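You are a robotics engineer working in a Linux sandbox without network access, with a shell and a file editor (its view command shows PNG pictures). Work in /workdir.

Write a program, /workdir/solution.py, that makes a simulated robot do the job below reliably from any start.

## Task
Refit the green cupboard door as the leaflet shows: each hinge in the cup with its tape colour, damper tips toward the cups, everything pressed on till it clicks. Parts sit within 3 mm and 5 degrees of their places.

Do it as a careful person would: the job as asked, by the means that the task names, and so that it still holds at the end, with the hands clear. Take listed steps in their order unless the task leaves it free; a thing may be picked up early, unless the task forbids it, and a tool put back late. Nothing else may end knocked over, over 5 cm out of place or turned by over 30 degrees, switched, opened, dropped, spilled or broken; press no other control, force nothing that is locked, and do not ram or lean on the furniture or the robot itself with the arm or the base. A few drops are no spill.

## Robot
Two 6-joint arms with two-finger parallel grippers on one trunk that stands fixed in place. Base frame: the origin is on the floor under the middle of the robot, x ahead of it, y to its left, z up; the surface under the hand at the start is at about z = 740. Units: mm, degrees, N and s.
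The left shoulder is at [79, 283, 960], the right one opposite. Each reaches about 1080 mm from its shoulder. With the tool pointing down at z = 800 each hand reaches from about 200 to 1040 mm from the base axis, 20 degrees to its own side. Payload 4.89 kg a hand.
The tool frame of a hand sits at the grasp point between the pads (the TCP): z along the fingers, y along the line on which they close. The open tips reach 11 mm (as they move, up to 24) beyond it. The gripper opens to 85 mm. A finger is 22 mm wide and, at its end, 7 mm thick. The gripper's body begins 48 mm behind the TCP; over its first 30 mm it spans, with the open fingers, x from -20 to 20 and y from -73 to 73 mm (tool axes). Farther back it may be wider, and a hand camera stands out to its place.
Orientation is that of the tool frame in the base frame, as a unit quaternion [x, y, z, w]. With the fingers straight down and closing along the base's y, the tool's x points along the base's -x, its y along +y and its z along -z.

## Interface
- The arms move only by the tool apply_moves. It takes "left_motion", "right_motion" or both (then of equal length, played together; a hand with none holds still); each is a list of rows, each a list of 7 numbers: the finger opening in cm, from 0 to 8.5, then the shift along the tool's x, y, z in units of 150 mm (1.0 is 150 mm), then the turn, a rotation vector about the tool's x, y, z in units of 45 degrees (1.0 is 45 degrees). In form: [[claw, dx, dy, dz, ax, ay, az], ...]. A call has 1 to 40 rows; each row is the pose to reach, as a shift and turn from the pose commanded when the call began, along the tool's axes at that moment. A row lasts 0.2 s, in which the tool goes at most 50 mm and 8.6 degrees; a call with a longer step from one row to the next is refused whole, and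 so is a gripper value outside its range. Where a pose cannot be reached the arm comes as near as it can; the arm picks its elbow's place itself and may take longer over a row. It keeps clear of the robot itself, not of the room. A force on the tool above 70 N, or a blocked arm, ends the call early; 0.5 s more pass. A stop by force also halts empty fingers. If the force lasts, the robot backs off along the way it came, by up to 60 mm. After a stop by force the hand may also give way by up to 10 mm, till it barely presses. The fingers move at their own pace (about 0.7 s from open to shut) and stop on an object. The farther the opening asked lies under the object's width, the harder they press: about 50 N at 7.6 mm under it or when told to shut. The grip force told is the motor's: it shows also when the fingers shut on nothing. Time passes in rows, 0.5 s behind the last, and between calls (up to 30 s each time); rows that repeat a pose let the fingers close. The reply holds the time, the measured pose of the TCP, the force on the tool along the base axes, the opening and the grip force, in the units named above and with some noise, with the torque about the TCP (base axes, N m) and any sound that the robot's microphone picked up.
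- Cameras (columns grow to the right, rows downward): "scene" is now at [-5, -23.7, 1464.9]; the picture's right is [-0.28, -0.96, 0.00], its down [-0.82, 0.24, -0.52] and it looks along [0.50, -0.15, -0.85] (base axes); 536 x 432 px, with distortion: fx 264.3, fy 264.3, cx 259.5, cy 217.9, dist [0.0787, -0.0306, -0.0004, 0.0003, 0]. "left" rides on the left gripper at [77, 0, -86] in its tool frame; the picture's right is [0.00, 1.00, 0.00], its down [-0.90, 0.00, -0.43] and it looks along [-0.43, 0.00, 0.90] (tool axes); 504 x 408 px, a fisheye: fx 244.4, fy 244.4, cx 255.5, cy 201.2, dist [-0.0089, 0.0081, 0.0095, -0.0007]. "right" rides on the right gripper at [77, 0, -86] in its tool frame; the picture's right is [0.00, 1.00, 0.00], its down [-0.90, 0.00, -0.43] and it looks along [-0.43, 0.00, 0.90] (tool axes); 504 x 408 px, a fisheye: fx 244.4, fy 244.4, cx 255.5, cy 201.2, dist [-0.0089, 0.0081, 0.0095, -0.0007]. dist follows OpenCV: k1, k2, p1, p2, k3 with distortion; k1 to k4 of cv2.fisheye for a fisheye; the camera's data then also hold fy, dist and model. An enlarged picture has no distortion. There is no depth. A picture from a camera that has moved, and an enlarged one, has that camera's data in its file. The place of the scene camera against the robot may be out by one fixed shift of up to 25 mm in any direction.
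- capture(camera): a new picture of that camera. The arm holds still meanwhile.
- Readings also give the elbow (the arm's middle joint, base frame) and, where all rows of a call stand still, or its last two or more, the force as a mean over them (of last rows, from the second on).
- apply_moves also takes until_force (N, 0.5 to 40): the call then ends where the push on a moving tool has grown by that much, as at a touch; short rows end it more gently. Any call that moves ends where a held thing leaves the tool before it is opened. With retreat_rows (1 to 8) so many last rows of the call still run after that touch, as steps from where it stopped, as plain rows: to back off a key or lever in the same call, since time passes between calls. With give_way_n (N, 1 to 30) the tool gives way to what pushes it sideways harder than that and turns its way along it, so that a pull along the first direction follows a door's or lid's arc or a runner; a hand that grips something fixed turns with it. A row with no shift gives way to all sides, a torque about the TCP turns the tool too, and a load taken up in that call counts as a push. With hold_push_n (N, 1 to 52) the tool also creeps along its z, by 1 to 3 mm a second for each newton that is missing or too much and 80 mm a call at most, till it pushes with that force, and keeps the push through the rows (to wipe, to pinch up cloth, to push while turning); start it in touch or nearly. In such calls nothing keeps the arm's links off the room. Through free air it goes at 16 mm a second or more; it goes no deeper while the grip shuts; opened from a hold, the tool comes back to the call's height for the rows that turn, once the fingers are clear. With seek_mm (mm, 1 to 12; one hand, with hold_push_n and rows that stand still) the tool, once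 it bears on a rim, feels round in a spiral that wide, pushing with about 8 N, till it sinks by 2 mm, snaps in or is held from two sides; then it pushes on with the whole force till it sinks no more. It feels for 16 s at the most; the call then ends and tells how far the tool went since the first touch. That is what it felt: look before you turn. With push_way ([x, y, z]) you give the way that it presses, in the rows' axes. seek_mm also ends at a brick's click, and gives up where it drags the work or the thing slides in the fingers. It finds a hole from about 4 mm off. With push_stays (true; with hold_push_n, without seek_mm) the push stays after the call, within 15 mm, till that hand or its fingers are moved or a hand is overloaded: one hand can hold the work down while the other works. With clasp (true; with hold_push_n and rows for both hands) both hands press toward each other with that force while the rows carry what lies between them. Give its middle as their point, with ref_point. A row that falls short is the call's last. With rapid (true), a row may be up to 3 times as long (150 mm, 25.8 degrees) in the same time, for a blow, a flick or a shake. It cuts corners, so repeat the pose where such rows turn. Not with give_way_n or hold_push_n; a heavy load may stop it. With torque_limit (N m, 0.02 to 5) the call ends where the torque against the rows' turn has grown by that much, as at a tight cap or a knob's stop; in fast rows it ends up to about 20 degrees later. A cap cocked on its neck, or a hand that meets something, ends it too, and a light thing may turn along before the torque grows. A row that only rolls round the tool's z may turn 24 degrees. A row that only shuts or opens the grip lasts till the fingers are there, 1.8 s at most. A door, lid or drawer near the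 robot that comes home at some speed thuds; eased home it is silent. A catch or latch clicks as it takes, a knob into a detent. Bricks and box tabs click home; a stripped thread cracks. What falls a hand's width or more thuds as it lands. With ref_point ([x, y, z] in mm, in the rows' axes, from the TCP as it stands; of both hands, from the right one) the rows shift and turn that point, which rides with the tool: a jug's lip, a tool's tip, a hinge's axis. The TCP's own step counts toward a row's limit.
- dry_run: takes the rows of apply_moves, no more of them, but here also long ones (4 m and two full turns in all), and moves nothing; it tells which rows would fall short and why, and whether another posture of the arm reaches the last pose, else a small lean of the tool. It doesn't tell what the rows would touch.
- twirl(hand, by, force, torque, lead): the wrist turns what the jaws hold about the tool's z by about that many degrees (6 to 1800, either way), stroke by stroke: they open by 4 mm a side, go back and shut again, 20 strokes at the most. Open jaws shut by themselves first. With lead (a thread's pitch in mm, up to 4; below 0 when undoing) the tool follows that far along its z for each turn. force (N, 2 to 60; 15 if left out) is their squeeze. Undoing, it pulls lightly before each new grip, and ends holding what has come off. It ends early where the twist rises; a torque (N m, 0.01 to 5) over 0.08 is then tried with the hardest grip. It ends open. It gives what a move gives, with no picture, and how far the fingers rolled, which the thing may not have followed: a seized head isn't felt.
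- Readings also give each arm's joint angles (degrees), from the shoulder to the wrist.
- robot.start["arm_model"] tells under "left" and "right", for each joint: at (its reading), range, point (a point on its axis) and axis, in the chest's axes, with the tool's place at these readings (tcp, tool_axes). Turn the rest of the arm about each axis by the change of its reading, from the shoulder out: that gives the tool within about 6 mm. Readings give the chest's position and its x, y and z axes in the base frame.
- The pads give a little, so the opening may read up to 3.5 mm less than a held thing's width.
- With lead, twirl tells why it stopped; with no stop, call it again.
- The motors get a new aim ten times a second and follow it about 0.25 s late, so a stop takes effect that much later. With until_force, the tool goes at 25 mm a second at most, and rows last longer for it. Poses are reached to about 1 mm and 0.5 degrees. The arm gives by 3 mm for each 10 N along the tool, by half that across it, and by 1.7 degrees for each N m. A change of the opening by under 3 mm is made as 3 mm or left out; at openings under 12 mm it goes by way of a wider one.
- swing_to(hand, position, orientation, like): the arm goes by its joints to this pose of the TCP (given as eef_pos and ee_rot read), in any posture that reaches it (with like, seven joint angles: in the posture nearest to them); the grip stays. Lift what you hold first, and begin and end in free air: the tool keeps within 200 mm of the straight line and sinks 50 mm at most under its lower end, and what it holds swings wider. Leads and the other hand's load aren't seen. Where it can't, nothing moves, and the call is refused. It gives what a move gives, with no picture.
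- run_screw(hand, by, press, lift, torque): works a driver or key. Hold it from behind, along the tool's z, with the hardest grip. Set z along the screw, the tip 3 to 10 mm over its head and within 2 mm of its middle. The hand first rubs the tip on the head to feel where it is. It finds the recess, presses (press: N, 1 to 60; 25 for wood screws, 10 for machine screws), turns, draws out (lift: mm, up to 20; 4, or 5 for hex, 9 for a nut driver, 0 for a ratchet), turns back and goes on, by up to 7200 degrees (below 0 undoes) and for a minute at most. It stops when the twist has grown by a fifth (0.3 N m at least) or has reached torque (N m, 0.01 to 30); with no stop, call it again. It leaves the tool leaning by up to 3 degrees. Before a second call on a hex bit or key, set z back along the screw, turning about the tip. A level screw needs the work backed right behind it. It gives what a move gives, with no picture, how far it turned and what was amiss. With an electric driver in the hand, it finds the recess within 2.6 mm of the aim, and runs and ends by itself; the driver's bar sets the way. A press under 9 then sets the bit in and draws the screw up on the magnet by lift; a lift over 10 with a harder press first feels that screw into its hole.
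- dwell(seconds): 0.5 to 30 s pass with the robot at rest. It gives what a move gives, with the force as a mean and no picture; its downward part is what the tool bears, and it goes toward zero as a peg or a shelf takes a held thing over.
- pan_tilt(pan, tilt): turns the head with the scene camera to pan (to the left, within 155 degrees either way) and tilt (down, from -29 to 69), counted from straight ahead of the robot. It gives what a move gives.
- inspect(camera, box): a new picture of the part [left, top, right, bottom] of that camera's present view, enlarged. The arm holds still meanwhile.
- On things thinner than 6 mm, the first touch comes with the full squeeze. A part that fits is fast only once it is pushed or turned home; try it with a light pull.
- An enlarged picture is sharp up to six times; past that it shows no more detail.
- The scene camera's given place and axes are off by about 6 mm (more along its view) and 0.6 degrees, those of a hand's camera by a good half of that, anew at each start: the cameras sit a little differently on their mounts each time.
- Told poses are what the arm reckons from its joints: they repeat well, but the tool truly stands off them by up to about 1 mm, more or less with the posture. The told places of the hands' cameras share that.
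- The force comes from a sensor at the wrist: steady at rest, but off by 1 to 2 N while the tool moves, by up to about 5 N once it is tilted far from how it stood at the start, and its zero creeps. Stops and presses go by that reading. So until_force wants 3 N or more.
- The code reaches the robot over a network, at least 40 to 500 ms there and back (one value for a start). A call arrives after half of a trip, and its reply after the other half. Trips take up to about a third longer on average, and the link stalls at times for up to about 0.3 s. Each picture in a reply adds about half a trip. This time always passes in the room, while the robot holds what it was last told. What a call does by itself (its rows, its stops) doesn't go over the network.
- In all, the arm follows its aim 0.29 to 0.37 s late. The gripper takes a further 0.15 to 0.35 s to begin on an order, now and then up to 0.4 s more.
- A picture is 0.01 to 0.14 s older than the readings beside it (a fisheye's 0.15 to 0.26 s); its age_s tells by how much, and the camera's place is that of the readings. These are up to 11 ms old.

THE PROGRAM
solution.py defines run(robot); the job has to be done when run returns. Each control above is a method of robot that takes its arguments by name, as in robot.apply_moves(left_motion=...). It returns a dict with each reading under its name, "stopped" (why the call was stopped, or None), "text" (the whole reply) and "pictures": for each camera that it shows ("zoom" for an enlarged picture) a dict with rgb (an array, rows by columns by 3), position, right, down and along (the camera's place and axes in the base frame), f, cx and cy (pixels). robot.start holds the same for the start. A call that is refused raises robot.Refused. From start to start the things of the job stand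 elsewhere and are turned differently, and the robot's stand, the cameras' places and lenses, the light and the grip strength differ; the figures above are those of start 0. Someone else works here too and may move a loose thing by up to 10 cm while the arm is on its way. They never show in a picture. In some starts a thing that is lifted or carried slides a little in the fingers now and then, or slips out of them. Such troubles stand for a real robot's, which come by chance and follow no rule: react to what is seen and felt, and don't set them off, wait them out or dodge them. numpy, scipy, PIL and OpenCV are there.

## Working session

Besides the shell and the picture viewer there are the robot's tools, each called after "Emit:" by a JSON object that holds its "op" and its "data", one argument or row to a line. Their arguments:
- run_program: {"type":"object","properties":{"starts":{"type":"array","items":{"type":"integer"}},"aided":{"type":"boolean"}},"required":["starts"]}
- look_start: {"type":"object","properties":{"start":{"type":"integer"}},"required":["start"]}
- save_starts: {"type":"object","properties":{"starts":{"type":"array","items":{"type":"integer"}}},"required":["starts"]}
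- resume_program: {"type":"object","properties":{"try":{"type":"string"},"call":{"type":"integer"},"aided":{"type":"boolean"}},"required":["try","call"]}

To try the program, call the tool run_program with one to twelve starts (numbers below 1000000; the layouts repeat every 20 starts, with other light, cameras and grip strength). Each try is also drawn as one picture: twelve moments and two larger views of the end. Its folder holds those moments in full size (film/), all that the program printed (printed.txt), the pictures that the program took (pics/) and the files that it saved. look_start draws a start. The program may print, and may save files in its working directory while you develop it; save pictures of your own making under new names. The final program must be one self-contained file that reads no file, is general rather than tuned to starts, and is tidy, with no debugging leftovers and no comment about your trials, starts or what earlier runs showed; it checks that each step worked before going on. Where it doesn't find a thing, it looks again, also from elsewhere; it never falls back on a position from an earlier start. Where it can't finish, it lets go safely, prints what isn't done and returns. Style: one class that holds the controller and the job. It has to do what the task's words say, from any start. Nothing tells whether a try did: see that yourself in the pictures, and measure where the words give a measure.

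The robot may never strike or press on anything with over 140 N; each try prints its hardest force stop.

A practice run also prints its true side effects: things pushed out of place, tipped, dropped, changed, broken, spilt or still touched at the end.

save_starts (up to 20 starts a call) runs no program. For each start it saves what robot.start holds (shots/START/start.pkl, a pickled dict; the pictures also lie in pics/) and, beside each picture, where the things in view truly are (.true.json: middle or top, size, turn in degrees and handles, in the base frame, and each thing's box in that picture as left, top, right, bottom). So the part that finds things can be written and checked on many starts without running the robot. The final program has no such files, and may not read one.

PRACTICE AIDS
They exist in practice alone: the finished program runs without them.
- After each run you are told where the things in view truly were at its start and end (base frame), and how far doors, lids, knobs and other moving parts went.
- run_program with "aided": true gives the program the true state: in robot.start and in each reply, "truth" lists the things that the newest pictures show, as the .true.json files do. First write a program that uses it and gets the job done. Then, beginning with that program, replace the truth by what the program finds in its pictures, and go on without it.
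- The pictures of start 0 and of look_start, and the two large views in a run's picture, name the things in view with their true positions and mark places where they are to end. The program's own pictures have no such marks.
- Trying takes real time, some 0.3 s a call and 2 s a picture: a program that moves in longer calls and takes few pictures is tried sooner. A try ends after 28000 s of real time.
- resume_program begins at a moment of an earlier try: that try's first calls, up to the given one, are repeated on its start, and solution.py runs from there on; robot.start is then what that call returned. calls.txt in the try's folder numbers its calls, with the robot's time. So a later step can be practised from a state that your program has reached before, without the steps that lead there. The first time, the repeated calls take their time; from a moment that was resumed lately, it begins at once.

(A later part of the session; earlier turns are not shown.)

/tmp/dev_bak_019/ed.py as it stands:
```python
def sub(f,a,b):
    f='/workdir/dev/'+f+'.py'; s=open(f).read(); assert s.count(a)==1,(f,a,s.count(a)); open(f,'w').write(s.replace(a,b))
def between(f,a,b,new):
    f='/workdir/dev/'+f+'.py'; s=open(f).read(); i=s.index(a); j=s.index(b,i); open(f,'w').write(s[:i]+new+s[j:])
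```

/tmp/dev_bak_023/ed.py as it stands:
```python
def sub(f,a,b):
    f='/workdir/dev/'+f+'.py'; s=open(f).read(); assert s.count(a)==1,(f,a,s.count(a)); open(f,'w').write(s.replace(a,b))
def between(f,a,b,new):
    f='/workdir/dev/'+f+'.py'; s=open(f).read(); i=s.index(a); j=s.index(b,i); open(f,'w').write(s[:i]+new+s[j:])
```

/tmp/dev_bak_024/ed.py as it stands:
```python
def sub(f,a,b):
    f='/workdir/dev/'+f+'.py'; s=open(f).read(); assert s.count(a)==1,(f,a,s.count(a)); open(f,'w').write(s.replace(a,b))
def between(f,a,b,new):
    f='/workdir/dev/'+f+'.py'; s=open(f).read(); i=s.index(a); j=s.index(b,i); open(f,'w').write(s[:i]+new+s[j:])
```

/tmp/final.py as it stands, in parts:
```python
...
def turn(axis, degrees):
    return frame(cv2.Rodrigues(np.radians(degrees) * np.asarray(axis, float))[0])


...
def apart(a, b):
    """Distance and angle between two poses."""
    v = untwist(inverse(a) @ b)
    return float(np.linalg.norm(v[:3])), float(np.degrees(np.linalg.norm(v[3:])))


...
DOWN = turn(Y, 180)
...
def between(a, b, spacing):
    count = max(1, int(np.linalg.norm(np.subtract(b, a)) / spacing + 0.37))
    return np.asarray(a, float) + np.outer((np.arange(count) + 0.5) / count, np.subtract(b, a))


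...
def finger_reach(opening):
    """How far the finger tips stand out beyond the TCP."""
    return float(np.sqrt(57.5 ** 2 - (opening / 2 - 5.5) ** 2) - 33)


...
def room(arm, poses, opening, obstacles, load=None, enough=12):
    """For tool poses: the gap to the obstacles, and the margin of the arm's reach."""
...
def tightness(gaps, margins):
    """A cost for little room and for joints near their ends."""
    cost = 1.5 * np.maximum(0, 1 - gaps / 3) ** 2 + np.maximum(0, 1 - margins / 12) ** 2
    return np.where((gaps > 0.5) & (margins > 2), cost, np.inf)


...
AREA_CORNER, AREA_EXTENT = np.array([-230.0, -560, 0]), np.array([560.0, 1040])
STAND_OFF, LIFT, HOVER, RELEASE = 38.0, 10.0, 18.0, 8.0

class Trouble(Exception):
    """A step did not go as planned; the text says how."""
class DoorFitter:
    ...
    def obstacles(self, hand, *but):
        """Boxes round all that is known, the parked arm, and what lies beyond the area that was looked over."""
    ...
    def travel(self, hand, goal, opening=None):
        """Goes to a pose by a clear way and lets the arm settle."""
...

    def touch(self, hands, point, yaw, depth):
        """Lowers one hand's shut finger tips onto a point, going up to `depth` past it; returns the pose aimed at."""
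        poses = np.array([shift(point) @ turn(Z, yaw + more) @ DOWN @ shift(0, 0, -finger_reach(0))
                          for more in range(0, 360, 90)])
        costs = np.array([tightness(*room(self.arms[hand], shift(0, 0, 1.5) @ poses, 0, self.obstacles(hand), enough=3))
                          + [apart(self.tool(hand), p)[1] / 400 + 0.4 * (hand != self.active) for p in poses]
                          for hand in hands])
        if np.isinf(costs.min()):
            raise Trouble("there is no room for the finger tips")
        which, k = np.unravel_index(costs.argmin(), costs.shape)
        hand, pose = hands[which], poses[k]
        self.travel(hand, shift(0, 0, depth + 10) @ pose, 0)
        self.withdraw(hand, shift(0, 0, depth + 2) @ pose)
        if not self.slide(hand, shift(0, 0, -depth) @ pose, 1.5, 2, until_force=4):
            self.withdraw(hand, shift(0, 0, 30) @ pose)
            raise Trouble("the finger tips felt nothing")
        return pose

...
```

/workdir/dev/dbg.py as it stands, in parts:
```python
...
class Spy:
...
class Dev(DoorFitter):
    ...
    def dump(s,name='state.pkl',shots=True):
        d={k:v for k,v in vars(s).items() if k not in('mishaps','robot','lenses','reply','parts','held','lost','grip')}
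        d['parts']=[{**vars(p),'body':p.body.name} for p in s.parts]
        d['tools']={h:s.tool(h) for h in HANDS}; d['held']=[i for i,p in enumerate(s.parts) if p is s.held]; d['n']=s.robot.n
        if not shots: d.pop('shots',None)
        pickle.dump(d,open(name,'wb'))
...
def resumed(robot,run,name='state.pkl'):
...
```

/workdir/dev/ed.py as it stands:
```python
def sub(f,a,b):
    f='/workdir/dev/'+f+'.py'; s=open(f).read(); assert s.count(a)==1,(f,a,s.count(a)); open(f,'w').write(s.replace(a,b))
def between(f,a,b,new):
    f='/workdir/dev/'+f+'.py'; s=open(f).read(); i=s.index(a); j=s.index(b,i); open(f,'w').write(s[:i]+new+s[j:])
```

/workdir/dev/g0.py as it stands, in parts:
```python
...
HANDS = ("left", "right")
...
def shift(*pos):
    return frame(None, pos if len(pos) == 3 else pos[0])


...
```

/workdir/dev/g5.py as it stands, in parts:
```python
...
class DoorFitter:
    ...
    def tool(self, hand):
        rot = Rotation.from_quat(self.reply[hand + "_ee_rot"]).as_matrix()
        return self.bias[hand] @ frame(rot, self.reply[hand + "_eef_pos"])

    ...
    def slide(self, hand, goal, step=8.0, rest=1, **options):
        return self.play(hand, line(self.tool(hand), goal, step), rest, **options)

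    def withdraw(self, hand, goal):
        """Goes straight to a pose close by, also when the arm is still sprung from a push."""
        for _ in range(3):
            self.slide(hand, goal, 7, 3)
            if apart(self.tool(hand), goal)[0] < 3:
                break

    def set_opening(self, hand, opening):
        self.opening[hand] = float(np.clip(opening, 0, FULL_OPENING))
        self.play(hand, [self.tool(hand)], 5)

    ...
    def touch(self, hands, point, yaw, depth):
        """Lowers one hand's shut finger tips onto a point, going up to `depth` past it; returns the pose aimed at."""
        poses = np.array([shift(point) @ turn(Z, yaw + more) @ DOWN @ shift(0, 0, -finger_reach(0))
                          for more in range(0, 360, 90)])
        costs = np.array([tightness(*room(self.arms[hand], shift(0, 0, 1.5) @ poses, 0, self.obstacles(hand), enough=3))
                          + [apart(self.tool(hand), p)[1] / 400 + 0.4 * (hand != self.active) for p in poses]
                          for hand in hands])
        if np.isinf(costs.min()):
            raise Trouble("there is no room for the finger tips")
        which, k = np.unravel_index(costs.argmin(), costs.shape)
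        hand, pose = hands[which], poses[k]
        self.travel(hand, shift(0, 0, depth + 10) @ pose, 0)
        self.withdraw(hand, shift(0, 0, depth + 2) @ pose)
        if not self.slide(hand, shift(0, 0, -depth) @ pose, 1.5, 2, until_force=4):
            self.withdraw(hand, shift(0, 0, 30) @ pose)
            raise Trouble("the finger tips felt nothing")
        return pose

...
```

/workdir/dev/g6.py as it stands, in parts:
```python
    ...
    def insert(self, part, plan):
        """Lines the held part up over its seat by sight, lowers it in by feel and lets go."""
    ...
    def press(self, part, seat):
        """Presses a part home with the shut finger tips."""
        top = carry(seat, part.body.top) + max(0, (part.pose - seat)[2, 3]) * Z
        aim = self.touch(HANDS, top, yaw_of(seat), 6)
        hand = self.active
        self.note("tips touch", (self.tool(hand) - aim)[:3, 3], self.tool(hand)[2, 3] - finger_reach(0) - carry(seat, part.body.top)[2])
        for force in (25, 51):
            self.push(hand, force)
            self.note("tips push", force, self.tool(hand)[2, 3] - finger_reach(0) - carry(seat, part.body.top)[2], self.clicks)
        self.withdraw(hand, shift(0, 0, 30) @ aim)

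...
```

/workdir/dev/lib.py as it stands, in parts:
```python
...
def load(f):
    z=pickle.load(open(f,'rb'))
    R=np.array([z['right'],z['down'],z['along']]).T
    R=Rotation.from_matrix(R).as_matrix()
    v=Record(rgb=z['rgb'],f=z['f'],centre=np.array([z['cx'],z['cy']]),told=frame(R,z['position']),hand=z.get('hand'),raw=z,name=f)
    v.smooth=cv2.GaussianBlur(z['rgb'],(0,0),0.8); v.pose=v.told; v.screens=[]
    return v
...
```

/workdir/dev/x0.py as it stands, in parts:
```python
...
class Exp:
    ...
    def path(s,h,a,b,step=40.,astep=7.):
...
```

```bash
cd /workdir && python3 - <<'EOF'
import sys; sys.path.insert(0,'/workdir/dev')
from ed import *
sub('g5',"shift(0, 0, -depth) @ pose, 1.5, 2, until_force=4)","shift(0, 0, -depth) @ pose, 0.8, 2, until_force=4)")
EOF
cat > dev/e8.py <<'EOF'
def run(robot):
    e=Dev(Spy(robot))
    try: e.run(); e.dump()
    except Exception: print(traceback.format_exc()[-300:])
EOF
dev/b
```

```text
built
```

Emit:
{"op": "run_program", "data": {
  "starts": [63],
  "aided": true
}}

```text
start 63: the program ran to its end; ended at 1365 s after 635 calls; force stops 1, the hardest at 70 N; side effects: none; picture: runs/027_start63/film.png
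truly, at the start (base frame, mm): blue taped hinge middle [568.0, -19.0, 761.0], turned -6.0 degrees; yellow taped hinge middle [522.0, -535.0, 766.0], turned -90.0 degrees; flange cover middle [351.0, 26.0, 755.0], turned 172.0 degrees; flange cover middle [306.0, -691.0, 745.0], turned 8.0 degrees; hinge damper middle [484.0, 7.0, 762.0], turned -79.0 degrees; hinge damper middle [219.0, -318.0, 752.0], turned -100.0 degrees; arm cover middle [293.0, -42.0, 757.0], turned -49.0 degrees; arm cover middle [208.0, -444.0, 747.0], turned -111.0 degrees; door buffer middle [254.0, 97.0, 747.0], turned 124.0 degrees; door buffer middle [223.0, -616.0, 747.0], turned -51.0 degrees; green cupboard door middle [375.0, -280.0, 761.0], turned -90.0 degrees; leaflet middle [727.0, -335.0, 873.0], turned -97.0 degrees; fittings board middle [419.0, -6.0, 752.0], turned -97.0 degrees; fittings board middle [442.0, -535.0, 752.0], turned -90.0 degrees
truly, at the end (base frame, mm): blue taped hinge middle [507.0, -175.0, 776.0], turned -90.0 degrees; yellow taped hinge middle [509.0, -385.0, 776.0], turned -90.0 degrees; flange cover middle [452.0, -175.0, 777.0], turned -90.0 degrees; flange cover middle [453.0, -385.0, 777.0], turned 89.0 degrees; hinge damper middle [491.0, -175.0, 793.0], turned -90.0 degrees; hinge damper middle [492.0, -385.0, 793.0], turned -90.0 degrees; arm cover middle [529.0, -174.0, 788.0], turned -90.0 degrees; arm cover middle [529.0, -384.0, 788.0], turned 90.0 degrees; door buffer middle [287.0, -130.0, 773.0], turned 53.0 degrees; door buffer middle [288.0, -430.0, 773.0], turned -13.0 degrees
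Setback: the flange cover did not click home.
The door is refitted.
```

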